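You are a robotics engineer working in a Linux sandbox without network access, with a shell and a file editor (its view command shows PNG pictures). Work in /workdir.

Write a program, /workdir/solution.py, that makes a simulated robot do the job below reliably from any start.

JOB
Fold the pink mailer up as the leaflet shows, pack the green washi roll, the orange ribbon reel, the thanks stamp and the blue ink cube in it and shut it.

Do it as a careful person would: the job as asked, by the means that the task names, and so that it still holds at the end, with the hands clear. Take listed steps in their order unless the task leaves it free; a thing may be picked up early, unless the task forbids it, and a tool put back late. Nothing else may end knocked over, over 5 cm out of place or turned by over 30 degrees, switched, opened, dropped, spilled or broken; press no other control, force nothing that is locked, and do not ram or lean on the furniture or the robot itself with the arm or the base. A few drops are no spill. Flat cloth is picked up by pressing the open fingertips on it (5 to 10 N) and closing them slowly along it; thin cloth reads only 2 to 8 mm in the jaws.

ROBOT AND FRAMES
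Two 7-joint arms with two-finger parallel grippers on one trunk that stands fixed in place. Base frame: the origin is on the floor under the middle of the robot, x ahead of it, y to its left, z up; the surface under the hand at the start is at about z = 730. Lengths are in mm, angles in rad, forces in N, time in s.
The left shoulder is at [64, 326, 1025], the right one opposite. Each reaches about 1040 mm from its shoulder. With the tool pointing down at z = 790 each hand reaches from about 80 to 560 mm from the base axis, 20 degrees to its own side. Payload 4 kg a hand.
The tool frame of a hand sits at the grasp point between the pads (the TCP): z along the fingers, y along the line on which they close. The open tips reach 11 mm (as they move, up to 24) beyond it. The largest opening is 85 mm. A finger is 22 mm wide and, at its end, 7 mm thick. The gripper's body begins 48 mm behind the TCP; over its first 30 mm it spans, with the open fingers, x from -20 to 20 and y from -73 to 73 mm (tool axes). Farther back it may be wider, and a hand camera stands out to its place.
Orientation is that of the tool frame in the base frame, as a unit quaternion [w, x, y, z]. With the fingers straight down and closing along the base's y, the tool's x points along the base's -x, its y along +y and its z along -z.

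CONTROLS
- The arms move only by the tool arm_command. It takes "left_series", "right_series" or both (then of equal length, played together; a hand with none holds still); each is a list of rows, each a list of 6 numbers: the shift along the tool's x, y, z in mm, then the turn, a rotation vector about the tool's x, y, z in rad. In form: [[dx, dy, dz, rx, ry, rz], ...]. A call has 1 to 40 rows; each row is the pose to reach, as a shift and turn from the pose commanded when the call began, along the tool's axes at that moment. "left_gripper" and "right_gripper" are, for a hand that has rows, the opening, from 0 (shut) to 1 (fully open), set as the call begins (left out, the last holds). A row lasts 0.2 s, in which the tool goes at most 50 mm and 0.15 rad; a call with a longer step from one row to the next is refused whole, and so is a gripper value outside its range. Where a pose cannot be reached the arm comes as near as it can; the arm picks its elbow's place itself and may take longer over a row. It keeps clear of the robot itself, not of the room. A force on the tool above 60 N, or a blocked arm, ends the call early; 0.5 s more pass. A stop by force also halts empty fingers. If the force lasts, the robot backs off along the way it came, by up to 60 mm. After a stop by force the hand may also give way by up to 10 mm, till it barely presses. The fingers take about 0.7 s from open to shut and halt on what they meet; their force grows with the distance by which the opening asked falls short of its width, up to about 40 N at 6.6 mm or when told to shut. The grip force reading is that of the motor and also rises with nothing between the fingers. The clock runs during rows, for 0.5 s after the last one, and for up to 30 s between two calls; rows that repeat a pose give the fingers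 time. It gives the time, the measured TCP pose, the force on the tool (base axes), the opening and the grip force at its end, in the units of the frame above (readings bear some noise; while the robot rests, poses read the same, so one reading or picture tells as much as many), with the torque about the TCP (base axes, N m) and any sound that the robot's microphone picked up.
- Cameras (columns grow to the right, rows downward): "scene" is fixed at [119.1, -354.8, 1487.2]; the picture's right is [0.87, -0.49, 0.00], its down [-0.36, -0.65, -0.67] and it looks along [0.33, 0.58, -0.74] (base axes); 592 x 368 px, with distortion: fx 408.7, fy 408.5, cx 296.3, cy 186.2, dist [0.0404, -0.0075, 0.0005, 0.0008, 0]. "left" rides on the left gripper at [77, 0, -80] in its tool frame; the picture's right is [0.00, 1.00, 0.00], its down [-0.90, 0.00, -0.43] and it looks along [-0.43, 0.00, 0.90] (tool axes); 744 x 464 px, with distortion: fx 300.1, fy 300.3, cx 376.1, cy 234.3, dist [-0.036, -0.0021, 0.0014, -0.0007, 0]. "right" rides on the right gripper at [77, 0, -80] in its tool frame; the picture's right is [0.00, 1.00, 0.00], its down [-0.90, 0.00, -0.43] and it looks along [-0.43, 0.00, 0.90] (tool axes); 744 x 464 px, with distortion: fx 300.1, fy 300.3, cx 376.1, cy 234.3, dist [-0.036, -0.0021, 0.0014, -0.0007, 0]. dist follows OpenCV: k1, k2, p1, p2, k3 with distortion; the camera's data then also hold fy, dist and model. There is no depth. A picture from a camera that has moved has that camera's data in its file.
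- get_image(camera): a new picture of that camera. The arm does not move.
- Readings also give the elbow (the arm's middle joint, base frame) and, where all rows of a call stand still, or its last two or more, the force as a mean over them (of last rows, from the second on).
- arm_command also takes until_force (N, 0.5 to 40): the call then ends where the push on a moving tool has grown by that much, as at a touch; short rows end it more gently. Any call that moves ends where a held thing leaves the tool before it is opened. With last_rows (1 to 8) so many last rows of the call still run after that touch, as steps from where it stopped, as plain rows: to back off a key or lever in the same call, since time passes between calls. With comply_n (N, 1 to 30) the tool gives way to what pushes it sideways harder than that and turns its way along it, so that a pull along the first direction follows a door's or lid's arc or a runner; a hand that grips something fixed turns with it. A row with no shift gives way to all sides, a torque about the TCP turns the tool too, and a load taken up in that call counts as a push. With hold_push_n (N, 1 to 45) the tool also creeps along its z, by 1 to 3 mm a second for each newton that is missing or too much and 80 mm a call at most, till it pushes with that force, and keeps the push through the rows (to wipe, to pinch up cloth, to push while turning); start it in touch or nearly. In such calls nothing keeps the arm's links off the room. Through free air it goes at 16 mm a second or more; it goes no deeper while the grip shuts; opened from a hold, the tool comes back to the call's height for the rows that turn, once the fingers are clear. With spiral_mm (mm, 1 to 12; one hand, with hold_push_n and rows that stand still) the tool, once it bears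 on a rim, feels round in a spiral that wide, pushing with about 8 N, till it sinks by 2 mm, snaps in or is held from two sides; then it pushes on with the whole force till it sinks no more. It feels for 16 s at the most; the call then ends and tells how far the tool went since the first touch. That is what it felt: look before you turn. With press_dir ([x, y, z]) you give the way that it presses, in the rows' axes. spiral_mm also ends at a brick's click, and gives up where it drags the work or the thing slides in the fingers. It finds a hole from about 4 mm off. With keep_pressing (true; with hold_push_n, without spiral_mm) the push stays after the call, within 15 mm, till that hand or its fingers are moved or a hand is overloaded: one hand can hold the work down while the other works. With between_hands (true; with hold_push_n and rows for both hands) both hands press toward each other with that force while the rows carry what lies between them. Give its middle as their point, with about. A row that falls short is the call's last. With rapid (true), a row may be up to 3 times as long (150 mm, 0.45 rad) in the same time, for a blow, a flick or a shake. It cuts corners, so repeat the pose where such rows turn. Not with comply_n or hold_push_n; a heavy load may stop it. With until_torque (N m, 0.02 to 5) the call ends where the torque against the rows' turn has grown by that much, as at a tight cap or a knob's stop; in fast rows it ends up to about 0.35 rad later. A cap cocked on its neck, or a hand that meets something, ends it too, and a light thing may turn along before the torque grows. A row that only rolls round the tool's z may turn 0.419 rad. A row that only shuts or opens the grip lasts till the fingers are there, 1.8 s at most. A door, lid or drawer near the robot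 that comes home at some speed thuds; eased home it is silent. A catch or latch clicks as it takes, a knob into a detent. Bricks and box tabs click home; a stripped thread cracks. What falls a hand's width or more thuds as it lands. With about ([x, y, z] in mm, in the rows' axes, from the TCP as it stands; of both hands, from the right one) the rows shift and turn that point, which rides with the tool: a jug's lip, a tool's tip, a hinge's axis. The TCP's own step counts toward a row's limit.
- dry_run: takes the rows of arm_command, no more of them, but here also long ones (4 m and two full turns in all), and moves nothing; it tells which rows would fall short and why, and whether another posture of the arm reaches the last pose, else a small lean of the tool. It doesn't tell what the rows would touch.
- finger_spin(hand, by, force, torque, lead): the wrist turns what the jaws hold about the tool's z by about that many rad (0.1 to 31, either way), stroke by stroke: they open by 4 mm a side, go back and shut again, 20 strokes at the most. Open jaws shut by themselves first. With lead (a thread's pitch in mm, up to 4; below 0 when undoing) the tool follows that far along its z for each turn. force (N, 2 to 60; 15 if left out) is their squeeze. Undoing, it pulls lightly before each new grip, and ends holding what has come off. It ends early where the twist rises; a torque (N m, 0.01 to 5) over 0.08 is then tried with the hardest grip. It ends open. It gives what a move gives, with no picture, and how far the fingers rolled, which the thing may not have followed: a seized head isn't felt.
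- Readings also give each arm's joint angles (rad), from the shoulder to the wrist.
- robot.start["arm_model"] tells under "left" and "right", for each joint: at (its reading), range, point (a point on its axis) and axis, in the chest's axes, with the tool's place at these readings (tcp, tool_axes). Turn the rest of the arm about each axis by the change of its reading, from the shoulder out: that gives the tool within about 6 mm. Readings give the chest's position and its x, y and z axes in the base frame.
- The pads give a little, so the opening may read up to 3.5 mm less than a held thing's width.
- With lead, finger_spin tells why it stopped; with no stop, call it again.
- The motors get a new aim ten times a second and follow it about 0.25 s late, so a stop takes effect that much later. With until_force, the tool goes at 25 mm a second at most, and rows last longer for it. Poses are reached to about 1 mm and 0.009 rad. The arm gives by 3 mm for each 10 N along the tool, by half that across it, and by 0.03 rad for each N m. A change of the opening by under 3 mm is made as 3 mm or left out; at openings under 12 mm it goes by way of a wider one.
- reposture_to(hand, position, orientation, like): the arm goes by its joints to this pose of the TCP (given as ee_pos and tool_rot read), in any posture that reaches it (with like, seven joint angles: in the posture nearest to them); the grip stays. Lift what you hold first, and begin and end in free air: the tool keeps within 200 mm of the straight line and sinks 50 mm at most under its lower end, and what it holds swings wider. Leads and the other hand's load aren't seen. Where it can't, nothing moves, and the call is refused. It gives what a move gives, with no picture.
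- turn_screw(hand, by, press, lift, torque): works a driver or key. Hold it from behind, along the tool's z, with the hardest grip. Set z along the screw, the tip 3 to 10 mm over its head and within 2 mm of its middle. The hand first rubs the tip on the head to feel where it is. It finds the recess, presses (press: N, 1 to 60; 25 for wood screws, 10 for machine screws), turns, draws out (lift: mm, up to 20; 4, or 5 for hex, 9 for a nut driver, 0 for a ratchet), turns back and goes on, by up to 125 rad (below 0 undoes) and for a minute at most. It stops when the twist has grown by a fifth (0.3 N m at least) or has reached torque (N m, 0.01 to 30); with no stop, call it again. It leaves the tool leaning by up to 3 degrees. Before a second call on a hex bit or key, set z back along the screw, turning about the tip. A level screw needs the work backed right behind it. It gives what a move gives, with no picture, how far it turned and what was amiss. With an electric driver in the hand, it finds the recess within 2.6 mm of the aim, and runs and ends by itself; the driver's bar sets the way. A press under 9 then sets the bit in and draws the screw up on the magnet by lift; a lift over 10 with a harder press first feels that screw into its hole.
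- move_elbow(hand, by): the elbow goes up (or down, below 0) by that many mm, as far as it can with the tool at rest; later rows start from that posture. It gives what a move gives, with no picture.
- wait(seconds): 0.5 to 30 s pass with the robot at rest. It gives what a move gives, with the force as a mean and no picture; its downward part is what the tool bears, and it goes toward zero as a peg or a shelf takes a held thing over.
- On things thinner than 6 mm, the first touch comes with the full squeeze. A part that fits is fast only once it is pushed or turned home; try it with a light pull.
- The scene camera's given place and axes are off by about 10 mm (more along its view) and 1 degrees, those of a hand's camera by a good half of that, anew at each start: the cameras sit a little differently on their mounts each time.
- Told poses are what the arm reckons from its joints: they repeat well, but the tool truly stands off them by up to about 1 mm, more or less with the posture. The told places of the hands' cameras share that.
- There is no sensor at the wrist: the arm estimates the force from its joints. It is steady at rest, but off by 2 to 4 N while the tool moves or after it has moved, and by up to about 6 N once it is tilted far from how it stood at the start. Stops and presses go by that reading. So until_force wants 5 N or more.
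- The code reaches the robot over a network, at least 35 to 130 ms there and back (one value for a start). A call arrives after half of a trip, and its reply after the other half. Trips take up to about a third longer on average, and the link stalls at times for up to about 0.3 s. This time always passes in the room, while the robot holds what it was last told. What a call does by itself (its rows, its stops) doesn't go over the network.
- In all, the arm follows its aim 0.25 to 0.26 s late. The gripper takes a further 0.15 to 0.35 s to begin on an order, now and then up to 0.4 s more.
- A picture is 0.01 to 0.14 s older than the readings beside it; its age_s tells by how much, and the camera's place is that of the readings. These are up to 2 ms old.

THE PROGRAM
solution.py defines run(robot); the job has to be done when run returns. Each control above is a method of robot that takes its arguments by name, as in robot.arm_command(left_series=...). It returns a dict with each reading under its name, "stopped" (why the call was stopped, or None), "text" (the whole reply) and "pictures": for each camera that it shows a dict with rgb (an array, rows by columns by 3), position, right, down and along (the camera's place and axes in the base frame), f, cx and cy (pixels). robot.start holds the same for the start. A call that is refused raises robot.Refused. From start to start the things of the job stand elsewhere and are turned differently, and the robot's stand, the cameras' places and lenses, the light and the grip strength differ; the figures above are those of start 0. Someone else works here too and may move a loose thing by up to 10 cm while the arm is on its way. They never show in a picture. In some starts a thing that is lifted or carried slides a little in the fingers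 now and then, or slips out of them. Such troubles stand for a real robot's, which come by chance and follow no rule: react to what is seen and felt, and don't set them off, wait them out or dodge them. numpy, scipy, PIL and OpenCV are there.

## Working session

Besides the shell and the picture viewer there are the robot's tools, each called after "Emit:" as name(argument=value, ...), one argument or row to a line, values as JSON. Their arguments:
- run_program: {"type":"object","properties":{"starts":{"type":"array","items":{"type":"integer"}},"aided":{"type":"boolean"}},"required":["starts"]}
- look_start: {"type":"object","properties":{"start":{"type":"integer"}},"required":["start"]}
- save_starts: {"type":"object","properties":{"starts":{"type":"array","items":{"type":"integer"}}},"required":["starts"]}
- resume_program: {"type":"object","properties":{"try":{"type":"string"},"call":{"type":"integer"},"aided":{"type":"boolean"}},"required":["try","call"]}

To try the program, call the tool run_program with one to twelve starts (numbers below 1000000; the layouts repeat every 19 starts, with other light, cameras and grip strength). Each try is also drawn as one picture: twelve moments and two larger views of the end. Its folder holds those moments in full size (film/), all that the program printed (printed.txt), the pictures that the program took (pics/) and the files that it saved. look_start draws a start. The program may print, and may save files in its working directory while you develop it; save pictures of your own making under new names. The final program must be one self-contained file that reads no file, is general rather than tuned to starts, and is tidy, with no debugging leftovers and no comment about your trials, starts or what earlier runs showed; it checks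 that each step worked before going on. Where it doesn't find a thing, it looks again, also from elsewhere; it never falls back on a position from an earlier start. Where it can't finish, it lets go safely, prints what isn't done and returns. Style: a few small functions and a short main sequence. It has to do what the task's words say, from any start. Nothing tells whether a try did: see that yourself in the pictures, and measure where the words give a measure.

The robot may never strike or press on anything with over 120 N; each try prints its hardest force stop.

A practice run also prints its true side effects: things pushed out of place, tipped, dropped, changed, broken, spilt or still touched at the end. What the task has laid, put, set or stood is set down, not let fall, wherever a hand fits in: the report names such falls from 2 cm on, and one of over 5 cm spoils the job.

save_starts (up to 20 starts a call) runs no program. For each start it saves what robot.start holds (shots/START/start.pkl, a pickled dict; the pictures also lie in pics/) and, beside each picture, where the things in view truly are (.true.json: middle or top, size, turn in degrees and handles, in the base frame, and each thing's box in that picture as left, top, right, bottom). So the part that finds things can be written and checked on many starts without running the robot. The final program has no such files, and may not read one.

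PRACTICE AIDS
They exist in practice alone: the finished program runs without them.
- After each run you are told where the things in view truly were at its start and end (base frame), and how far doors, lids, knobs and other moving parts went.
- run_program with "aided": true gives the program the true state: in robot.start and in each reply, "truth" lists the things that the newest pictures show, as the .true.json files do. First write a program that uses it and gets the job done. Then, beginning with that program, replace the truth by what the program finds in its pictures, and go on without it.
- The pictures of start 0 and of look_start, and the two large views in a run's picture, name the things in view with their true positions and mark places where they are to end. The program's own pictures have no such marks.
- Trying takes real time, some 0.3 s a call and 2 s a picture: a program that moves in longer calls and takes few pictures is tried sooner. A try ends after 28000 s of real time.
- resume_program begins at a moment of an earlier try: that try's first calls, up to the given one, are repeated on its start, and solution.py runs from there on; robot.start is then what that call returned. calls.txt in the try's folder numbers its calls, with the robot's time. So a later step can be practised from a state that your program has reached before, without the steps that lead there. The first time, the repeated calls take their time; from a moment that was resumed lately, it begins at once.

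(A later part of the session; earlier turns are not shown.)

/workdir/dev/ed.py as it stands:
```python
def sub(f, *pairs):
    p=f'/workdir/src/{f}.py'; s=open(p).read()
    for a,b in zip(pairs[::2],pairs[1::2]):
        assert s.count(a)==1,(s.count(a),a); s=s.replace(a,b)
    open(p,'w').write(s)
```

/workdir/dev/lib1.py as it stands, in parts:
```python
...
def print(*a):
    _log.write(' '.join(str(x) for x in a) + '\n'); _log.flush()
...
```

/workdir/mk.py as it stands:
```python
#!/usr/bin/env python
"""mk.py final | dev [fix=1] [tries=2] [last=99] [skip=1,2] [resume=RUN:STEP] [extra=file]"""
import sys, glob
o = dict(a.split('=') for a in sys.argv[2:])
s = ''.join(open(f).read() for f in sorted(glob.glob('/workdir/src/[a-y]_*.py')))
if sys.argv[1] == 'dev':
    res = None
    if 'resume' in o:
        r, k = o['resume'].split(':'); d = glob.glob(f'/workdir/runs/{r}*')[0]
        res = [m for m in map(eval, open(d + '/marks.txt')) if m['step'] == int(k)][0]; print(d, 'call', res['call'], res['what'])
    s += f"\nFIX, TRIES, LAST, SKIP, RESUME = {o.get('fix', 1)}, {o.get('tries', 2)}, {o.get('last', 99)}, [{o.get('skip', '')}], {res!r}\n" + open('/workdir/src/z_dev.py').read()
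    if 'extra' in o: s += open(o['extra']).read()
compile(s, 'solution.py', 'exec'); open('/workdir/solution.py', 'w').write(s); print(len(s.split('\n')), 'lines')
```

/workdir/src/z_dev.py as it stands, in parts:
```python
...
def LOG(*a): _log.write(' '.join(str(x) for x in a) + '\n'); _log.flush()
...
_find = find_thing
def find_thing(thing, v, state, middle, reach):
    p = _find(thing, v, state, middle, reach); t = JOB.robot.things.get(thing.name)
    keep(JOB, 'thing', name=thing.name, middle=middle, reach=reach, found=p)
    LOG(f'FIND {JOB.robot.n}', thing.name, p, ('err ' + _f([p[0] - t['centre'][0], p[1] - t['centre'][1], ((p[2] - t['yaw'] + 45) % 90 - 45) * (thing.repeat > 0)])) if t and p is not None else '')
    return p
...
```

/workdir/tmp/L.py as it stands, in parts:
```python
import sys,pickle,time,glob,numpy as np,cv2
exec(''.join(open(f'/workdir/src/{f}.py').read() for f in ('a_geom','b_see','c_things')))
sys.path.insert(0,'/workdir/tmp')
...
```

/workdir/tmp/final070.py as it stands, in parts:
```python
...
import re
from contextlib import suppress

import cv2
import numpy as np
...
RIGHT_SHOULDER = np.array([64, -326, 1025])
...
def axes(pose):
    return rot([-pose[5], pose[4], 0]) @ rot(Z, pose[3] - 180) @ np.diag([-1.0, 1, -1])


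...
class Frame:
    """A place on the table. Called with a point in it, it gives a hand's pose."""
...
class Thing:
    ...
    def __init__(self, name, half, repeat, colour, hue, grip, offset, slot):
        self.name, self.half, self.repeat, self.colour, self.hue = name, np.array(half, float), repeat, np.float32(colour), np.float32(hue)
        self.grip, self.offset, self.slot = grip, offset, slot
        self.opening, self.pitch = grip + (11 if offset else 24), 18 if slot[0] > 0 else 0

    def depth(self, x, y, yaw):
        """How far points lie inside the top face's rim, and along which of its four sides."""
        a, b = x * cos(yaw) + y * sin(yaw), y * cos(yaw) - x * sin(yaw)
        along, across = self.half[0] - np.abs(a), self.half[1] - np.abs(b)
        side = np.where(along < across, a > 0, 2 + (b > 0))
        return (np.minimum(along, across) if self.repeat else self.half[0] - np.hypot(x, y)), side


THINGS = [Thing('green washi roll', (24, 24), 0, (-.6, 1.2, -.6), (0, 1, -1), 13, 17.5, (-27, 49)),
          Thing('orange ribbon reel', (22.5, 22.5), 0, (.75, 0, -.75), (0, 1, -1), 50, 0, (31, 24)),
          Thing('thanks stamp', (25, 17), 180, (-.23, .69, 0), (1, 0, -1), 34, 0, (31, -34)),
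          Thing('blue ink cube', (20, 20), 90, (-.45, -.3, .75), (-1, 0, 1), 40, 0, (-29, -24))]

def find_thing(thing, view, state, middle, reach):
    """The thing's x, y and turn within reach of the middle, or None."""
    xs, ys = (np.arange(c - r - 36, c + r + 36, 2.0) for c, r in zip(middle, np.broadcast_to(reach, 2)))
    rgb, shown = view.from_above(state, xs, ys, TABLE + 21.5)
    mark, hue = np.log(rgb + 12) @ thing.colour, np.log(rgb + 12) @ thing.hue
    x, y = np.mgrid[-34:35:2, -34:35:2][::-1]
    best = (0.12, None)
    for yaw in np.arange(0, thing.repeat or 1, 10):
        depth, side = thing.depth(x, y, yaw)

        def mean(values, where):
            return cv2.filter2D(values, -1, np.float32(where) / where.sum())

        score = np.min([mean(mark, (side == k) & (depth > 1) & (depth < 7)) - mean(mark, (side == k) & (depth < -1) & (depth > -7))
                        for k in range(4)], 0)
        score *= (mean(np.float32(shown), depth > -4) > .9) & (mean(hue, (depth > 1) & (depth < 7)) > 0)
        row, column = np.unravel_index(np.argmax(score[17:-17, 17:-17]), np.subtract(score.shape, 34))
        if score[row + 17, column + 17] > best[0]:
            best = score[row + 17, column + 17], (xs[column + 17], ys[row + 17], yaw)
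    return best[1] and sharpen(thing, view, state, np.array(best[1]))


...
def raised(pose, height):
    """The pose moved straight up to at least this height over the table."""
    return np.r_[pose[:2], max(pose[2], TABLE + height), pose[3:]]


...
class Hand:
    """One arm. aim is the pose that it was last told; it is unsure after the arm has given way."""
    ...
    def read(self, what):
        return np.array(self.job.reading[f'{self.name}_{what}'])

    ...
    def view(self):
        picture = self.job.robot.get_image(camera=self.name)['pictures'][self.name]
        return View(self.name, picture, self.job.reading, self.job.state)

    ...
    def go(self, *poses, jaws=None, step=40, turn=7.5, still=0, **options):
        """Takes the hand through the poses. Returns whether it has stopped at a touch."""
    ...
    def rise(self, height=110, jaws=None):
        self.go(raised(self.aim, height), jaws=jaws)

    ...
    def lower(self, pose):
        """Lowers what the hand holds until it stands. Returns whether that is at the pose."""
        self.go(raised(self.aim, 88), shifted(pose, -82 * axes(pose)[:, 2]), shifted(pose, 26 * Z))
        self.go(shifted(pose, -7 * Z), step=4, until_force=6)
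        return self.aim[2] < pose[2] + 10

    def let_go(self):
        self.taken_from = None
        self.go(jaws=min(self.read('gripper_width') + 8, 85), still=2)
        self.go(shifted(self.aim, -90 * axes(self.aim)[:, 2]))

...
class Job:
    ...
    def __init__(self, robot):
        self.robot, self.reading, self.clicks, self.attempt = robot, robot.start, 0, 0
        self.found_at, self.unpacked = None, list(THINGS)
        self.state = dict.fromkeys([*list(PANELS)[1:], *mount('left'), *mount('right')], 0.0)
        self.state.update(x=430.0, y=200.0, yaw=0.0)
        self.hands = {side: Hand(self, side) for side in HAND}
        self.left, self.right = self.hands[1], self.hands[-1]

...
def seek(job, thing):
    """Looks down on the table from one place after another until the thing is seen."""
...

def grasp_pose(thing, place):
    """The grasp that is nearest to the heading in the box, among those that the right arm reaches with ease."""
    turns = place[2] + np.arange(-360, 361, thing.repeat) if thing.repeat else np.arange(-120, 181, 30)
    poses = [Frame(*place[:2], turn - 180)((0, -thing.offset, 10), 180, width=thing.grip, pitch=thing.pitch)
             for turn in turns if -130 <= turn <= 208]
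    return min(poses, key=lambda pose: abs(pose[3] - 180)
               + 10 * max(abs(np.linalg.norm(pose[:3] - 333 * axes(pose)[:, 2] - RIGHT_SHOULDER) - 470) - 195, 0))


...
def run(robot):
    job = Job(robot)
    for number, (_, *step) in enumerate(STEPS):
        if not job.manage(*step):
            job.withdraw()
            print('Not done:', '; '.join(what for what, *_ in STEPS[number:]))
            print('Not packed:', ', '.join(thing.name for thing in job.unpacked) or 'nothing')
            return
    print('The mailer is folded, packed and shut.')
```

View /workdir/tmp/v.png

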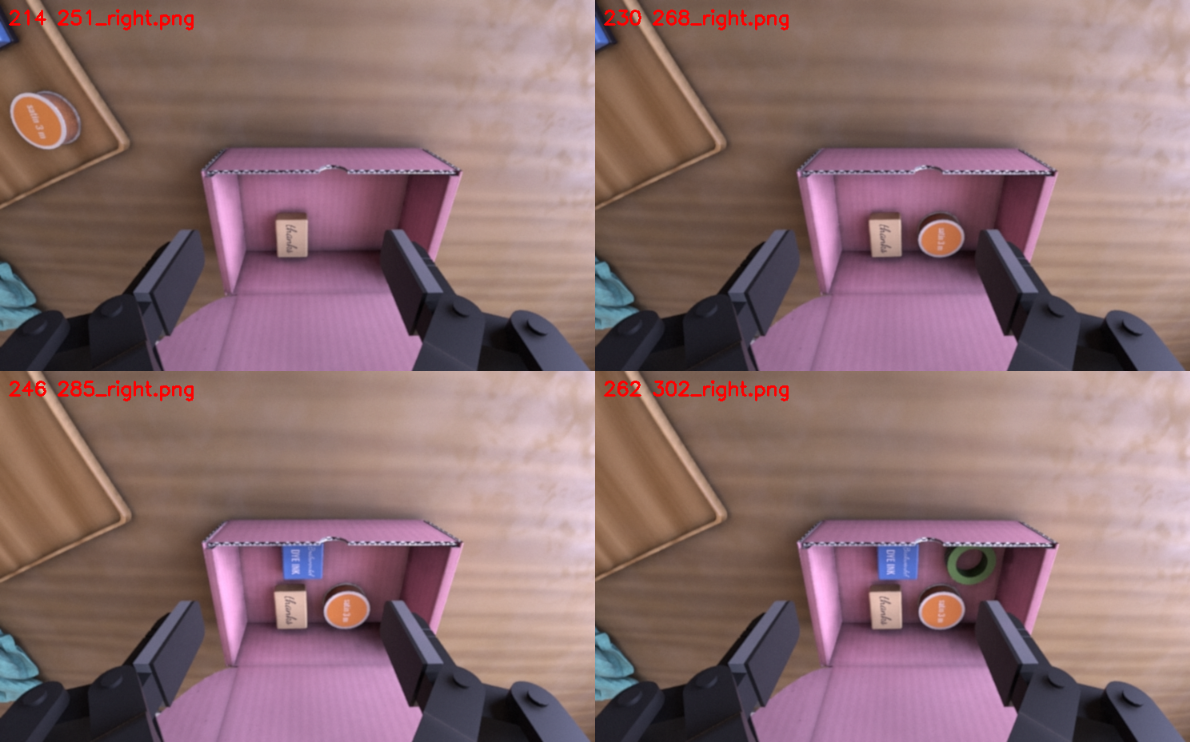

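```bash
cd /workdir && python - <<'EOF'
import sys; sys.path.insert(0,'dev')
from ed import sub
sub('a_geom', "from contextlib import suppress\n", "from contextlib import suppress\nfrom itertools import product\n")
sub('c_things', "        self.grip, self.offset, self.slot = grip, offset, slot\n        self.opening, self.pitch = grip + (11 if offset else 24), 18 if slot[0] > 0 else 0\n",
    "        self.grip, self.offset, self.opening, self.slot = grip, offset, grip + (11 if offset else 24), slot\n",
    "def find_thing(thing, view, state, middle, reach):\n    \"\"\"The thing's x, y and turn within reach of the middle, or None.\"\"\"",
    "def find_thing(thing, view, state, middle, reach, contrast=0.12):\n    \"\"\"The thing's x, y and turn within reach of the middle, or None if no rim of its shape has this much contrast.\"\"\"",
    "best = (0.12, None)", "best = (contrast, None)")
sub('d_hands', "self.found_at, self.unpacked = None, list(THINGS)", "self.found_at, self.packed = None, {}",
    '''        """Lowers what the hand holds until it stands. Returns whether that is at the pose."""''', '''        """Lowers what the hand holds until it stands."""''',
    "        return self.aim[2] < pose[2] + 10\n", "")
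sub('h_run', "thing.name for thing in job.unpacked)", "thing.name for thing in THINGS if thing not in job.packed)")
s=open('src/f_pack.py').read()
i=s.index('def grasp_pose'); 
s=s[:i]+'''def grasp_pose(thing, place, pitch):
    """The grasp that is nearest to the heading in the box, among those that the right arm reaches with ease."""
    turns = place[2] + np.arange(-360, 361, thing.repeat) if thing.repeat else np.arange(-120, 181, 30)
    poses = [Frame(*place[:2], turn - 180)((0, -thing.offset, 10), 180, width=thing.grip, pitch=pitch)
             for turn in turns if -130 <= turn <= 208]
    return min(poses, key=lambda pose: abs(pose[3] - 180)
               + 10 * max(abs(np.linalg.norm(pose[:3] - 333 * axes(pose)[:, 2] - RIGHT_SHOULDER) - 470) - 195, 0))


def has_moved(job, thing, place):
    """Whether a new picture shows the thing off this place."""
    now = find_thing(thing, job.right.view(), job.state, place[:2], 44)
    return now is not None and np.linalg.norm(now[:2] - place[:2]) > 18


def has_hold(hand, thing):
    return abs(hand.read('gripper_width') - thing.grip + 1) < 5


def pick_up(job, thing, pitch):
    """Finds the thing, looks again from close above it and between the open jaws, and grasps it."""
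    hand, place = job.right, seek(job, thing)
    if place is not None:
        hand.go(raised(grasp_pose(thing, place, pitch), 110), jaws=thing.opening)
        place = find_thing(thing, hand.view(), job.state, place[:2], 20)
    if place is None:
        return False
    pose = grasp_pose(thing, place, pitch)
    touched = hand.go(raised(pose, 45), pose, step=5, until_force=8)
    if (not touched or hand.aim[2] < pose[2] + 4) and not has_moved(job, thing, place):
        hand.go(jaws=thing.grip - 8, still=3)
        if has_hold(hand, thing):
            hand.taken_from = hand.aim
            return True
        hand.go(jaws=thing.opening, still=2)
    hand.rise()
    return False


def free_spot(job, thing):
    """The spot nearest to the thing's slot where it and the fingers keep clear of the walls and of what is packed."""
    du, dv = np.mgrid[-26:27:2, -40:41:2]
    taken = (thing.depth(du, dv, 0)[0] >= 0) | (np.abs(du) < 11) & (np.abs(dv + thing.offset) < thing.grip / 2 + 11)

    def cost(spot):
        us, vs = spot[0] + du[taken], spot[1] + dv[taken]
        return (np.linalg.norm(np.subtract(spot, thing.slot)) + 40 * np.sum((np.abs(us) > 56) | (np.abs(vs) > 74))
                + 4 * sum(np.sum(other.depth(us - u, vs - v, turn)[0] > -6) for other, (u, v, turn) in job.packed.items()))

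    return min([thing.slot, *product(range(-32, 35, 3), range(-50, 51, 3))], key=cost)


def look_inside(job, thing):
    """Notes where the thing lies in the box, if it is seen there."""
    box = job.box
    job.right.go(box((-30, -10, 130), 180), jaws=85)
    place = find_thing(thing, job.right.view(), job.state, box.origin[:2], (44, 74), contrast=0.22)
    if place is not None:
        job.packed[thing] = (*(place[:2] - box.origin[:2]) @ box.turn[:2, :2], place[2] - box.yaw)


def pack(job, thing):
    """Carries a thing low over the table to the box, lifts it over the wall and sets it down."""
    hand, box, (u, v) = job.right, job.box, free_spot(job, thing)
    pitch = 18 if u > 0 else 0
    gate = box((-35, -165, 46), 180, pitch=pitch)
    if not pick_up(job, thing, pitch):
        return
    hand.go(raised(hand.aim, 46), gate)
    if not has_hold(hand, thing):
        hand.let_go()
        return
    hand.go(raised(gate, 80), raised(gate, 88), box((-30, v - thing.offset, 88), 180, pitch=pitch))
    if has_hold(hand, thing):
        hand.lower(box((u, v - thing.offset, 9), 180, width=thing.grip, pitch=pitch))
    if has_hold(hand, thing):
        job.packed[thing] = (u, v, 0)
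    hand.let_go()
    look_inside(job, thing)
    hand.go(raised(gate, 130))


def pack_all(job):
    """Packs the things in their order. One that cannot be had in two tries waits until the others have made room."""
    for thing, _ in product(THINGS, range(2)):
        if thing not in job.packed:
            pack(job, thing)
    return len(job.packed) == len(THINGS)
'''+'\n'*(len(s)-len(s.rstrip('\n'))-1)
open('src/f_pack.py','w').write(s)
sub('z_dev', "def find_thing(thing, v, state, middle, reach):\n    p = _find(thing, v, state, middle, reach)", "def find_thing(thing, v, state, middle, reach, **kw):\n    p = _find(thing, v, state, middle, reach, **kw)")
EOF
./mk.py final && cp solution.py tmp/cand.py && python - <<'EOF'
import sys,time; sys.path.insert(0,'/workdir/tmp')
import cand as S, numpy as np
class J: pass
W,R,T,C=S.THINGS
def sim(drop):
    j=J(); j.packed={}
    out=[]
    for th in S.THINGS:
        t=time.time()
        if th in drop: j.packed[th]=drop[th]
        else: j.packed[th]=(*S.free_spot(j,th),0)
        out.append(j.packed[th][:2])
    print(out, round(time.time()-t,2))
sim({})
for v in (-60,-40,-20,0,20,35): sim({W:(-30,v,0)})
for p in ((-30,-50),(-30,-20),(0,10),(15,20)): sim({R:(*p,0)})
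for p in ((-30,-50),(-30,-34),(0,-34),(15,-34)): sim({T:(*p,10)})
EOF
cp tmp/final070.py solution.py
```

```text
1130 lines
[(-27, 49), (31, 24), (31, -34), (-29, -24)] 0.08
[(-30, -60), (31, 24), (31, -34), (-29, 1)] 0.07
[(-30, -40), (31, 24), (31, -34), (-29, 22)] 0.07
[(-30, -20), (31, 24), (31, -34), (-29, 40)] 0.07
[(-30, 0), (31, 24), (31, -34), (-20, -44)] 0.07
[(-30, 20), (31, 24), (31, -34), (-29, -41)] 0.07
[(-30, 35), (31, 24), (31, -34), (-29, -26)] 0.07
[(-27, 49), (-30, -50), (31, -34), (22, 19)] 0.07
[(-27, 49), (-30, -20), (31, -34), (22, 19)] 0.07
[(-27, 49), (0, 10), (31, -34), (-32, -41)] 0.07
[(-27, 49), (15, 20), (31, -34), (-29, -24)] 0.07
[(-27, 49), (31, 24), (-30, -50), (25, -35)] 0.07
[(-27, 49), (31, 24), (-30, -34), (25, -35)] 0.07
[(-27, 49), (31, 24), (0, -34), (-32, -11)] 0.07
[(-27, 49), (31, 24), (15, -34), (-32, -11)] 0.07
```

```bash
cd /workdir && cat > tmp/x_drop.py <<'EOF'

_pack = pack; _go = Hand.go; DROP = {}
def pack(job, thing):
    if not DROP:
        rng = np.random.default_rng(int(abs(job.state['x'] * 1e4 + job.found_at * 1e3)))
        DROP.update(thing=THINGS[rng.integers(4)], call=int(rng.choice([0, 1, 1, 1, 2, 2])), share=rng.uniform(), n=0)
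        LOG('PLAN', DROP['thing'].name, DROP['call'], DROP['share'])
    DROP['on'] = thing is DROP['thing']
    LOG('PACK', thing.name, free_spot(job, thing))
    _pack(job, thing)
    DROP['on'] = False
    LOG('PACKED', {t.name: np.round(p).tolist() for t, p in job.packed.items()})
def go(self, *poses, **kw):
    if DROP.get('on') and self.taken_from is not None and poses:
        DROP['n'] += 1
        if DROP['n'] == DROP['call'] + 1:
            a = poses[-2] if DROP['call'] < 2 else poses[-3]
            share = DROP['share'] if DROP['call'] != 1 else .45 + .55 * DROP['share']
            if DROP['call'] == 2: mid = (poses[0] + 2 * share * (poses[1] - poses[0])) if share < .5 else poses[1] + (2 * share - 1) * (poses[2] - poses[1]); head = list(poses[:1 + (share >= .5)]); poses = poses[1 + (share >= .5):]
            else: mid = a + share * (poses[-1] - a); head = list(poses[:-1]); poses = poses[-1:]
            _go(self, *head, mid)
            w = float(self.read('gripper_width')); LOG('DROP')
            _go(self, jaws=w + 6, still=3); _go(self, jaws=DROP['thing'].grip - 8, still=3)
    return _go(self, *poses, **kw)
Hand.go = go
EOF
./mk.py dev fix=0 tries=4 extra=tmp/x_drop.py
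```

```text
1273 lines
```

Emit:
run_program(
  starts=[500,501,502,503,504,505,506,507,508,509],
  aided=true,
)

```text
start 500: the program ran to its end; ended at 635 s after 349 calls; force stops 0; side effects: none; picture: runs/072_start500/film.png
truly, at the start (base frame, mm): pink mailer middle [405.0, 230.0, 731.0], turned -84.0 degrees; green washi roll middle [380.0, -218.0, 743.0], turned -92.0 degrees; pink mailer inside top [409.0, 230.0, 733.0], turned -84.0 degrees; orange ribbon reel middle [283.0, -128.0, 743.0], turned 68.0 degrees; thanks stamp middle [383.0, -132.0, 743.0], turned 94.0 degrees; blue ink cube middle [280.0, -213.0, 743.0], turned 82.0 degrees; teal t-shirt middle [588.0, -249.0, 763.0], its own corners (two of the hem, then the upper outer ends) [[509.0, -197.0, 732.0], [684.0, -176.0, 735.0], [655.0, -245.0, 731.0], [566.0, -253.0, 731.0]], the middle of its top edge [652.0, -266.0, 732.0], 18% lying open; pink mailer back wall middle [500.0, 240.0, 731.0], turned to -0.0 degrees (shut 90.0, open 0.0); pink mailer lid middle [594.0, 250.0, 731.0], turned to -0.0 degrees (shut 90.0, open 0.0); pink mailer right back ear middle [512.0, 117.0, 731.0], turned to 0.0 degrees (shut 90.0, open 0.0); pink mailer left back ear middle [485.0, 363.0, 731.0], turned to 0.0 degrees (shut 90.0, open 0.0); bamboo tray middle [331.0, -173.0, 737.0], turned 88.0 degrees; pink mailer right lid wing middle [607.0, 141.0, 731.0], turned to 0.0 degrees (shut 90.0, open 0.0); pink mailer right outer wall middle [419.0, 101.0, 731.0], turned to 0.0 degrees (shut 90.0, open 0.0); pink mailer left lid wing middle [583.0, 360.0, 731.0], turned to 0.0 degrees (shut 90.0, open 0.0); pink mailer left outer wall middle [391.0, 359.0, 731.0], turned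 to 0.0 degrees (shut 90.0, open 0.0)
truly, at the end (base frame, mm): pink mailer left wall top middle [448.0, 292.0, 795.0], turned to 88.3 degrees (shut 90.0, open 0.0); pink mailer left outer wall middle [448.0, 295.0, 763.0], turned to 89.6 degrees (shut 90.0, open 0.0); pink mailer left lid wing middle [448.0, 282.0, 769.0], turned to 94.5 degrees (shut 90.0, open 0.0); pink mailer left inner wall middle [448.0, 288.0, 764.0], turned to 91.1 degrees (shut 90.0, open 0.0); pink mailer right wall top middle [453.0, 101.0, 795.0], turned to 88.3 degrees (shut 90.0, open 0.0); pink mailer lid middle [451.0, 196.0, 792.0], turned to 90.9 degrees (shut 90.0, open 0.0); pink mailer right outer wall middle [453.0, 98.0, 763.0], turned to 89.6 degrees (shut 90.0, open 0.0); pink mailer right lid wing middle [452.0, 112.0, 769.0], turned to 95.4 degrees (shut 90.0, open 0.0); pink mailer right inner wall middle [453.0, 105.0, 764.0], turned to 91.0 degrees (shut 90.0, open 0.0); pink mailer front wall middle [386.0, 195.0, 763.0], turned to 89.2 degrees (shut 90.0, open 0.0); pink mailer tuck flap middle [389.0, 195.0, 762.0], turned to 88.7 degrees (shut 90.0, open 0.0); pink mailer back wall middle [514.0, 198.0, 763.0], turned to 91.2 degrees (shut 90.0, open 0.0); bamboo tray middle [331.0, -173.0, 737.0], turned 88.0 degrees; box leaflet middle [806.0, 322.0, 863.0], turned -73.0 degrees; teal t-shirt middle [588.0, -249.0, 763.0], its own corners (two of the hem, then the upper outer ends) [[509.0, -197.0, 732.0], [684.0, -176.0, 735.0], [655.0, -245.0, 731.0], [566.0, -253.0, 731.0]], the middle of its top edge [652.0, -266.0, 732.0], 18% lying open
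truly, parts that move: pink mailer back wall turns from 90 (shut) to 0 (open) degrees: -0 at the start, -0.1 to 91.2 on the way, 91.2 at the end; pink mailer lid turns from 90 (shut) to 0 (open) degrees: -0 at the start, -1.2 to 90.9 on the way, 90.9 at the end; pink mailer right back ear turns from 90 (shut) to 0 (open) degrees: 0 at the start, -1.4 to 137.2 on the way, 89.6 at the end; pink mailer left back ear turns from 90 (shut) to 0 (open) degrees: 0 at the start, -1.4 to 137.2 on the way, 89.6 at the end; pink mailer right lid wing turns from 90 (shut) to 0 (open) degrees: 0 at the start, 0 to 172 on the way, 95.4 at the end; pink mailer right outer wall turns from 90 (shut) to 0 (open) degrees: 0 at the start, 0 to 90.5 on the way, 89.6 at the end; pink mailer left lid wing turns from 90 (shut) to 0 (open) degrees: 0 at the start, 0 to 172 on the way, 94.5 at the end; pink mailer left outer wall turns from 90 (shut) to 0 (open) degrees: 0 at the start, 0 to 90.5 on the way, 89.6 at the end
END

start 501: the program ran to its end; ended at 644 s after 355 calls; force stops 0; side effects: swap ink was dropped, not set down; blue ink cube was let fall 8 cm into its place; picture: runs/072_start501/film.png
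truly, at the start (base frame, mm): pink mailer middle [380.0, 278.0, 731.0], turned -79.0 degrees; green washi roll middle [324.0, -184.0, 743.0], turned -159.0 degrees; pink mailer inside top [384.0, 278.0, 733.0], turned -79.0 degrees; orange ribbon reel middle [369.0, -59.0, 743.0], turned 1.0 degrees; thanks stamp middle [405.0, -153.0, 743.0], turned 27.0 degrees; blue ink cube middle [288.0, -90.0, 743.0], turned 15.0 degrees; pink mailer lid middle [566.0, 314.0, 731.0], turned to -0.0 degrees (shut 90.0, open 0.0); pink mailer back wall middle [474.0, 296.0, 731.0], turned to -0.0 degrees (shut 90.0, open 0.0); pink mailer left lid wing middle [546.0, 423.0, 731.0], turned to 0.0 degrees (shut 90.0, open 0.0); pink mailer left back ear middle [449.0, 417.0, 731.0], turned to 0.0 degrees (shut 90.0, open 0.0); pink mailer tuck flap middle [655.0, 331.0, 731.0], turned to -0.0 degrees (shut 90.0, open 0.0); pink mailer right lid wing middle [589.0, 206.0, 731.0], turned to 0.0 degrees (shut 90.0, open 0.0); pink mailer right back ear middle [497.0, 174.0, 731.0], turned to 0.0 degrees (shut 90.0, open 0.0); pink mailer left outer wall middle [355.0, 405.0, 731.0], turned to 0.0 degrees (shut 90.0, open 0.0); pink mailer left wall top middle [349.0, 439.0, 731.0], turned to 0.0 degrees (shut 90.0, open 0.0); pink mailer left inner wall middle [342.0, 473.0, 731.0], turned to 0.0 degrees (shut 90.0, open 0.0)
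truly, at the end (base frame, mm): pink mailer middle [453.0, 200.0, 731.0], turned -90.0 degrees; green washi roll middle [426.0, 252.0, 742.0], turned -159.0 degrees; blue ink cube middle [421.0, 132.0, 742.0], turned 2.0 degrees; pink mailer left wall top middle [453.0, 296.0, 794.0], turned to 91.1 degrees (shut 90.0, open 0.0); pink mailer left lid wing middle [450.0, 286.0, 780.0], turned to 94.2 degrees (shut 90.0, open 0.0); pink mailer left outer wall middle [453.0, 299.0, 763.0], turned to 89.6 degrees (shut 90.0, open 0.0); pink mailer right wall top middle [452.0, 105.0, 795.0], turned to 88.5 degrees (shut 90.0, open 0.0); pink mailer lid middle [454.0, 200.0, 803.0], turned to 81.4 degrees (shut 90.0, open 0.0); pink mailer right lid wing middle [449.0, 115.0, 780.0], turned to 93.1 degrees (shut 90.0, open 0.0); pink mailer right outer wall middle [452.0, 102.0, 763.0], turned to 89.6 degrees (shut 90.0, open 0.0); pink mailer tuck flap middle [392.0, 201.0, 784.0], turned to 96.7 degrees (shut 90.0, open 0.0); pink mailer front wall middle [388.0, 201.0, 763.0], turned to 89.6 degrees (shut 90.0, open 0.0); pink mailer back wall middle [516.0, 200.0, 763.0], turned to 90.3 degrees (shut 90.0, open 0.0); bamboo tray middle [347.0, -121.0, 737.0], turned 21.0 degrees; teal t-shirt middle [588.0, -300.0, 763.0], its own corners (two of the hem, then the upper outer ends) [[509.0, -247.0, 732.0], [684.0, -227.0, 735.0], [655.0, -295.0, 731.0], [566.0, -303.0, 731.0]], the middle of its top edge [652.0, -317.0, 732.0], 18% lying open
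truly, parts that move: pink mailer lid turns from 90 (shut) to 0 (open) degrees: -0 at the start, -0.8 to 81.6 on the way, 81.4 at the end; pink mailer back wall turns from 90 (shut) to 0 (open) degrees: -0 at the start, -0.1 to 91.2 on the way, 90.3 at the end; pink mailer left lid wing turns from 90 (shut) to 0 (open) degrees: 0 at the start, -0.2 to 172 on the way, 94.2 at the end; pink mailer left back ear turns from 90 (shut) to 0 (open) degrees: 0 at the start, -1.3 to 136.1 on the way, 89.6 at the end; pink mailer tuck flap turns from 90 (shut) to 0 (open) degrees: -0 at the start, -0 to 118.3 on the way, 96.7 at the end; pink mailer right lid wing turns from 90 (shut) to 0 (open) degrees: 0 at the start, 0 to 172 on the way, 93.1 at the end; pink mailer right back ear turns from 90 (shut) to 0 (open) degrees: 0 at the start, -1.3 to 136.1 on the way, 89.6 at the end; pink mailer left outer wall turns from 90 (shut) to 0 (open) degrees: 0 at the start, 0 to 90.5 on the way, 89.6 at the end
21 press the lid shut: 4 tries
GAVE UP press the lid shut

start 502: the program ran to its end; ended at 670 s after 361 calls; force stops 0; side effects: none; picture: runs/072_start502/film.png
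truly, at the start (base frame, mm): pink mailer middle [396.0, 229.0, 731.0], turned -105.0 degrees; green washi roll middle [339.0, -98.0, 743.0], turned 81.0 degrees; pink mailer inside top [400.0, 227.0, 733.0], turned -105.0 degrees; orange ribbon reel middle [424.0, -199.0, 743.0], turned -119.0 degrees; thanks stamp middle [325.0, -182.0, 743.0], turned -93.0 degrees; blue ink cube middle [438.0, -114.0, 743.0], turned -105.0 degrees; pink mailer back wall middle [488.0, 203.0, 731.0], turned to -0.0 degrees (shut 90.0, open 0.0); pink mailer lid middle [578.0, 178.0, 731.0], turned to -0.0 degrees (shut 90.0, open 0.0); pink mailer right back ear middle [453.0, 84.0, 731.0], turned to 0.0 degrees (shut 90.0, open 0.0); pink mailer left back ear middle [519.0, 322.0, 731.0], turned to 0.0 degrees (shut 90.0, open 0.0); pink mailer right lid wing middle [550.0, 71.0, 731.0], turned to 0.0 degrees (shut 90.0, open 0.0); pink mailer left lid wing middle [609.0, 284.0, 731.0], turned to 0.0 degrees (shut 90.0, open 0.0); pink mailer tuck flap middle [665.0, 154.0, 731.0], turned to -0.0 degrees (shut 90.0, open 0.0); pink mailer right outer wall middle [361.0, 103.0, 731.0], turned to 0.0 degrees (shut 90.0, open 0.0); pink mailer left outer wall middle [430.0, 354.0, 731.0], turned to 0.0 degrees (shut 90.0, open 0.0); pink mailer right wall top middle [352.0, 70.0, 731.0], turned to 0.0 degrees (shut 90.0, open 0.0)
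truly, at the end (base frame, mm): pink mailer left wall top middle [453.0, 292.0, 794.0], turned to 91.0 degrees (shut 90.0, open 0.0); pink mailer left outer wall middle [453.0, 295.0, 763.0], turned to 89.6 degrees (shut 90.0, open 0.0); pink mailer left lid wing middle [453.0, 282.0, 769.0], turned to 95.2 degrees (shut 90.0, open 0.0); pink mailer left inner wall middle [453.0, 288.0, 763.0], turned to 88.3 degrees (shut 90.0, open 0.0); pink mailer right wall top middle [457.0, 102.0, 795.0], turned to 88.0 degrees (shut 90.0, open 0.0); pink mailer lid middle [455.0, 197.0, 792.0], turned to 91.0 degrees (shut 90.0, open 0.0); pink mailer right outer wall middle [457.0, 98.0, 763.0], turned to 89.6 degrees (shut 90.0, open 0.0); pink mailer right lid wing middle [457.0, 112.0, 769.0], turned to 95.6 degrees (shut 90.0, open 0.0); pink mailer right inner wall middle [457.0, 105.0, 764.0], turned to 91.4 degrees (shut 90.0, open 0.0); pink mailer front wall middle [391.0, 195.0, 763.0], turned to 89.2 degrees (shut 90.0, open 0.0); pink mailer tuck flap middle [394.0, 195.0, 762.0], turned to 88.6 degrees (shut 90.0, open 0.0); pink mailer back wall middle [518.0, 198.0, 763.0], turned to 91.1 degrees (shut 90.0, open 0.0); bamboo tray middle [383.0, -147.0, 737.0], turned -99.0 degrees
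truly, parts that move: pink mailer back wall turns from 90 (shut) to 0 (open) degrees: -0 at the start, -0.1 to 91.2 on the way, 91.1 at the end; pink mailer lid turns from 90 (shut) to 0 (open) degrees: -0 at the start, -0.6 to 91 on the way, 91 at the end; pink mailer right back ear turns from 90 (shut) to 0 (open) degrees: 0 at the start, -1.4 to 135.2 on the way, 89.6 at the end; pink mailer left back ear turns from 90 (shut) to 0 (open) degrees: 0 at the start, -1.4 to 136.9 on the way, 89.6 at the end; pink mailer right lid wing turns from 90 (shut) to 0 (open) degrees: 0 at the start, 0 to 172 on the way, 95.6 at the end; pink mailer left lid wing turns from 90 (shut) to 0 (open) degrees: 0 at the start, 0 to 172 on the way, 95.2 at the end; pink mailer tuck flap turns from 90 (shut) to 0 (open) degrees: -0 at the start, -0 to 122.4 on the way, 88.6 at the end; pink mailer right outer wall turns from 90 (shut) to 0 (open) degrees: 0 at the start, 0 to 90.5 on the way, 89.6 at the end
END

start 503: the program ran to its end; ended at 643 s after 339 calls; force stops 0; side effects: swap tape was dropped, not set down; green washi roll was let fall 6 cm into its place; picture: runs/072_start503/film.png
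truly, at the start (base frame, mm): pink mailer middle [407.0, 60.0, 731.0], turned -109.0 degrees; green washi roll middle [322.0, -369.0, 743.0], turned 170.0 degrees; pink mailer inside top [411.0, 59.0, 733.0], turned -109.0 degrees; orange ribbon reel middle [425.0, -286.0, 743.0], turned -30.0 degrees; thanks stamp middle [407.0, -384.0, 743.0], turned -4.0 degrees; blue ink cube middle [340.0, -271.0, 743.0], turned -16.0 degrees; teal t-shirt middle [638.0, -449.0, 763.0], its own corners (two of the hem, then the upper outer ends) [[559.0, -397.0, 732.0], [734.0, -376.0, 735.0], [705.0, -445.0, 731.0], [617.0, -453.0, 731.0]], the middle of its top edge [702.0, -466.0, 732.0], 18% lying open; bamboo tray middle [373.0, -328.0, 737.0], turned -10.0 degrees; pink mailer front wall middle [317.0, 91.0, 731.0], turned to 0.0 degrees (shut 90.0, open 0.0); pink mailer right outer wall middle [364.0, -63.0, 731.0], turned to 0.0 degrees (shut 90.0, open 0.0); pink mailer right front ear middle [277.0, -26.0, 731.0], turned to -0.0 degrees (shut 90.0, open 0.0); pink mailer back wall middle [497.0, 29.0, 731.0], turned to -0.0 degrees (shut 90.0, open 0.0); pink mailer right wall top middle [353.0, -96.0, 731.0], turned to 0.0 degrees (shut 90.0, open 0.0); pink mailer right back ear middle [455.0, -87.0, 731.0], turned to 0.0 degrees (shut 90.0, open 0.0); pink mailer right inner wall middle [342.0, -128.0, 731.0], turned to 0.0 degrees (shut 90.0, open 0.0); pink mailer left outer wall middle [450.0, 183.0, 731.0], turned to 0.0 degrees (shut 90.0, open 0.0)
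truly, at the end (base frame, mm): pink mailer left wall top middle [448.0, 295.0, 795.0], turned to 89.5 degrees (shut 90.0, open 0.0); pink mailer left outer wall middle [448.0, 299.0, 763.0], turned to 89.6 degrees (shut 90.0, open 0.0); pink mailer left lid wing middle [449.0, 285.0, 769.0], turned to 94.7 degrees (shut 90.0, open 0.0); pink mailer left inner wall middle [448.0, 291.0, 764.0], turned to 89.9 degrees (shut 90.0, open 0.0); pink mailer right wall top middle [452.0, 105.0, 795.0], turned to 87.8 degrees (shut 90.0, open 0.0); pink mailer lid middle [451.0, 200.0, 792.0], turned to 91.1 degrees (shut 90.0, open 0.0); pink mailer right lid wing middle [452.0, 114.0, 769.0], turned to 92.8 degrees (shut 90.0, open 0.0); pink mailer right outer wall middle [452.0, 102.0, 763.0], turned to 89.6 degrees (shut 90.0, open 0.0); pink mailer right inner wall middle [452.0, 109.0, 764.0], turned to 91.6 degrees (shut 90.0, open 0.0); pink mailer front wall middle [386.0, 199.0, 763.0], turned to 89.2 degrees (shut 90.0, open 0.0); pink mailer tuck flap middle [389.0, 199.0, 762.0], turned to 88.5 degrees (shut 90.0, open 0.0); pink mailer back wall middle [514.0, 201.0, 763.0], turned to 91.1 degrees (shut 90.0, open 0.0); bamboo tray middle [373.0, -328.0, 737.0], turned -10.0 degrees
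truly, parts that move: pink mailer front wall turns from 90 (shut) to 0 (open) degrees: 0 at the start, 0 to 129.8 on the way, 89.2 at the end; pink mailer right outer wall turns from 90 (shut) to 0 (open) degrees: 0 at the start, -0.1 to 90.5 on the way, 89.6 at the end; pink mailer right front ear turns from 90 (shut) to 0 (open) degrees: -0 at the start, -0 to 136.4 on the way, 89.6 at the end; pink mailer back wall turns from 90 (shut) to 0 (open) degrees: -0 at the start, -0.1 to 91.2 on the way, 91.1 at the end; pink mailer right wall top turns from 90 (shut) to 0 (open) degrees: 0 at the start, -0.6 to 94.1 on the way, 87.8 at the end; pink mailer right back ear turns from 90 (shut) to 0 (open) degrees: 0 at the start, -1.4 to 136.1 on the way, 89.6 at the end; pink mailer right inner wall turns from 90 (shut) to 0 (open) degrees: 0 at the start, 0 to 148.4 on the way, 91.6 at the end; pink mailer left outer wall turns from 90 (shut) to 0 (open) degrees: 0 at the start, 0 to 90.5 on the way, 89.6 at the end
END

start 504: the program ran to its end; ended at 702 s after 388 calls; force stops 0; side effects: green washi roll was let fall 5 cm into its place; picture: runs/072_start504/film.png
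truly, at the start (base frame, mm): pink mailer middle [436.0, 158.0, 731.0], turned -109.0 degrees; green washi roll middle [335.0, -298.0, 743.0], turned -175.0 degrees; pink mailer inside top [440.0, 157.0, 733.0], turned -109.0 degrees; orange ribbon reel middle [412.0, -191.0, 743.0], turned -15.0 degrees; thanks stamp middle [421.0, -291.0, 743.0], turned 11.0 degrees; blue ink cube middle [327.0, -198.0, 743.0], turned -1.0 degrees; pink mailer back wall middle [527.0, 127.0, 731.0], turned to -0.0 degrees (shut 90.0, open 0.0); pink mailer lid middle [615.0, 96.0, 731.0], turned to -0.0 degrees (shut 90.0, open 0.0); pink mailer right back ear middle [485.0, 10.0, 731.0], turned to 0.0 degrees (shut 90.0, open 0.0); pink mailer right lid wing middle [580.0, -9.0, 731.0], turned to 0.0 degrees (shut 90.0, open 0.0); pink mailer right outer wall middle [394.0, 35.0, 731.0], turned to 0.0 degrees (shut 90.0, open 0.0); pink mailer left back ear middle [566.0, 244.0, 731.0], turned to 0.0 degrees (shut 90.0, open 0.0); pink mailer left lid wing middle [653.0, 200.0, 731.0], turned to 0.0 degrees (shut 90.0, open 0.0); pink mailer tuck flap middle [701.0, 66.0, 731.0], turned to -0.0 degrees (shut 90.0, open 0.0); pink mailer right wall top middle [382.0, 2.0, 731.0], turned to 0.0 degrees (shut 90.0, open 0.0); teal t-shirt middle [638.0, -399.0, 763.0], its own corners (two of the hem, then the upper outer ends) [[559.0, -347.0, 732.0], [734.0, -326.0, 735.0], [705.0, -395.0, 731.0], [617.0, -403.0, 731.0]], the middle of its top edge [702.0, -416.0, 732.0], 18% lying open
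truly, at the end (base frame, mm): pink mailer middle [466.0, 200.0, 731.0], turned -90.0 degrees; green washi roll middle [440.0, 241.0, 742.0], turned -180.0 degrees; pink mailer inside top [470.0, 200.0, 733.0], turned -90.0 degrees; orange ribbon reel middle [435.0, 157.0, 742.0], turned 13.0 degrees; thanks stamp middle [421.0, -291.0, 743.0], turned 11.0 degrees; blue ink cube middle [438.0, 177.0, 760.0], turned 0.0 degrees; pink mailer left lid wing middle [531.0, 311.0, 858.0], turned to 0.1 degrees (shut 90.0, open 0.0); bamboo tray middle [374.0, -245.0, 737.0], turned 5.0 degrees; pink mailer left wall top middle [466.0, 295.0, 794.0], turned to 92.7 degrees (shut 90.0, open 0.0); pink mailer left outer wall middle [466.0, 299.0, 763.0], turned to 89.6 degrees (shut 90.0, open 0.0); pink mailer left inner wall middle [466.0, 292.0, 763.0], turned to 86.7 degrees (shut 90.0, open 0.0); pink mailer tuck flap middle [532.0, 200.0, 947.0], turned to 1.1 degrees (shut 90.0, open 0.0); pink mailer lid middle [531.0, 200.0, 857.0], turned to 0.2 degrees (shut 90.0, open 0.0); pink mailer front wall middle [402.0, 200.0, 763.0], turned to 89.6 degrees (shut 90.0, open 0.0); teal t-shirt middle [638.0, -399.0, 763.0], its own corners (two of the hem, then the upper outer ends) [[559.0, -347.0, 732.0], [734.0, -326.0, 735.0], [705.0, -395.0, 731.0], [617.0, -403.0, 731.0]], the middle of its top edge [702.0, -416.0, 732.0], 18% lying open; pink mailer back wall middle [530.0, 200.0, 763.0], turned to 89.3 degrees (shut 90.0, open 0.0)
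truly, parts that move: pink mailer back wall turns from 90 (shut) to 0 (open) degrees: -0 at the start, -0.1 to 136 on the way, 89.3 at the end; pink mailer lid turns from 90 (shut) to 0 (open) degrees: -0 at the start, -0.3 to 14.2 on the way, 0.2 at the end; pink mailer right back ear turns from 90 (shut) to 0 (open) degrees: 0 at the start, -1.3 to 135.2 on the way, 89.6 at the end; pink mailer right lid wing turns from 90 (shut) to 0 (open) degrees: 0 at the start, 0 to 0.6 on the way, 0.5 at the end; pink mailer right outer wall turns from 90 (shut) to 0 (open) degrees: 0 at the start, -0.1 to 90.5 on the way, 89.6 at the end; pink mailer left back ear turns from 90 (shut) to 0 (open) degrees: 0 at the start, -1.3 to 137.2 on the way, 89.6 at the end; pink mailer left lid wing turns from 90 (shut) to 0 (open) degrees: 0 at the start, 0 to 0.7 on the way, 0.1 at the end; pink mailer tuck flap turns from 90 (shut) to 0 (open) degrees: -0 at the start, -0 to 1.4 on the way, 1.1 at the end
16 pack the things: 4 tries
GAVE UP pack the things

start 505: the program ran to its end; ended at 644 s after 347 calls; force stops 0; side effects: swap ribbon was dropped, not set down; orange ribbon reel was let fall 6 cm into its place; picture: runs/072_start505/film.png
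truly, at the start (base frame, mm): pink mailer middle [369.0, 222.0, 731.0], turned -96.0 degrees; green washi roll middle [417.0, -211.0, 743.0], turned -87.0 degrees; pink mailer inside top [373.0, 222.0, 733.0], turned -96.0 degrees; orange ribbon reel middle [313.0, -129.0, 743.0], turned 73.0 degrees; thanks stamp middle [413.0, -125.0, 743.0], turned 99.0 degrees; blue ink cube middle [317.0, -215.0, 743.0], turned 87.0 degrees; teal t-shirt middle [588.0, -350.0, 763.0], its own corners (two of the hem, then the upper outer ends) [[509.0, -297.0, 732.0], [684.0, -277.0, 735.0], [655.0, -345.0, 731.0], [566.0, -353.0, 731.0]], the middle of its top edge [652.0, -367.0, 732.0], 18% lying open; bamboo tray middle [365.0, -170.0, 737.0], turned 93.0 degrees; pink mailer back wall middle [464.0, 212.0, 731.0], turned to -0.0 degrees (shut 90.0, open 0.0); pink mailer left back ear middle [475.0, 335.0, 731.0], turned to 0.0 degrees (shut 90.0, open 0.0); pink mailer lid middle [558.0, 203.0, 731.0], turned to -0.0 degrees (shut 90.0, open 0.0); pink mailer left lid wing middle [570.0, 313.0, 731.0], turned to 0.0 degrees (shut 90.0, open 0.0); pink mailer left outer wall middle [382.0, 351.0, 731.0], turned to 0.0 degrees (shut 90.0, open 0.0); pink mailer left wall top middle [386.0, 386.0, 731.0], turned to 0.0 degrees (shut 90.0, open 0.0); pink mailer right back ear middle [450.0, 90.0, 731.0], turned to 0.0 degrees (shut 90.0, open 0.0); pink mailer right lid wing middle [548.0, 93.0, 731.0], turned to 0.0 degrees (shut 90.0, open 0.0)
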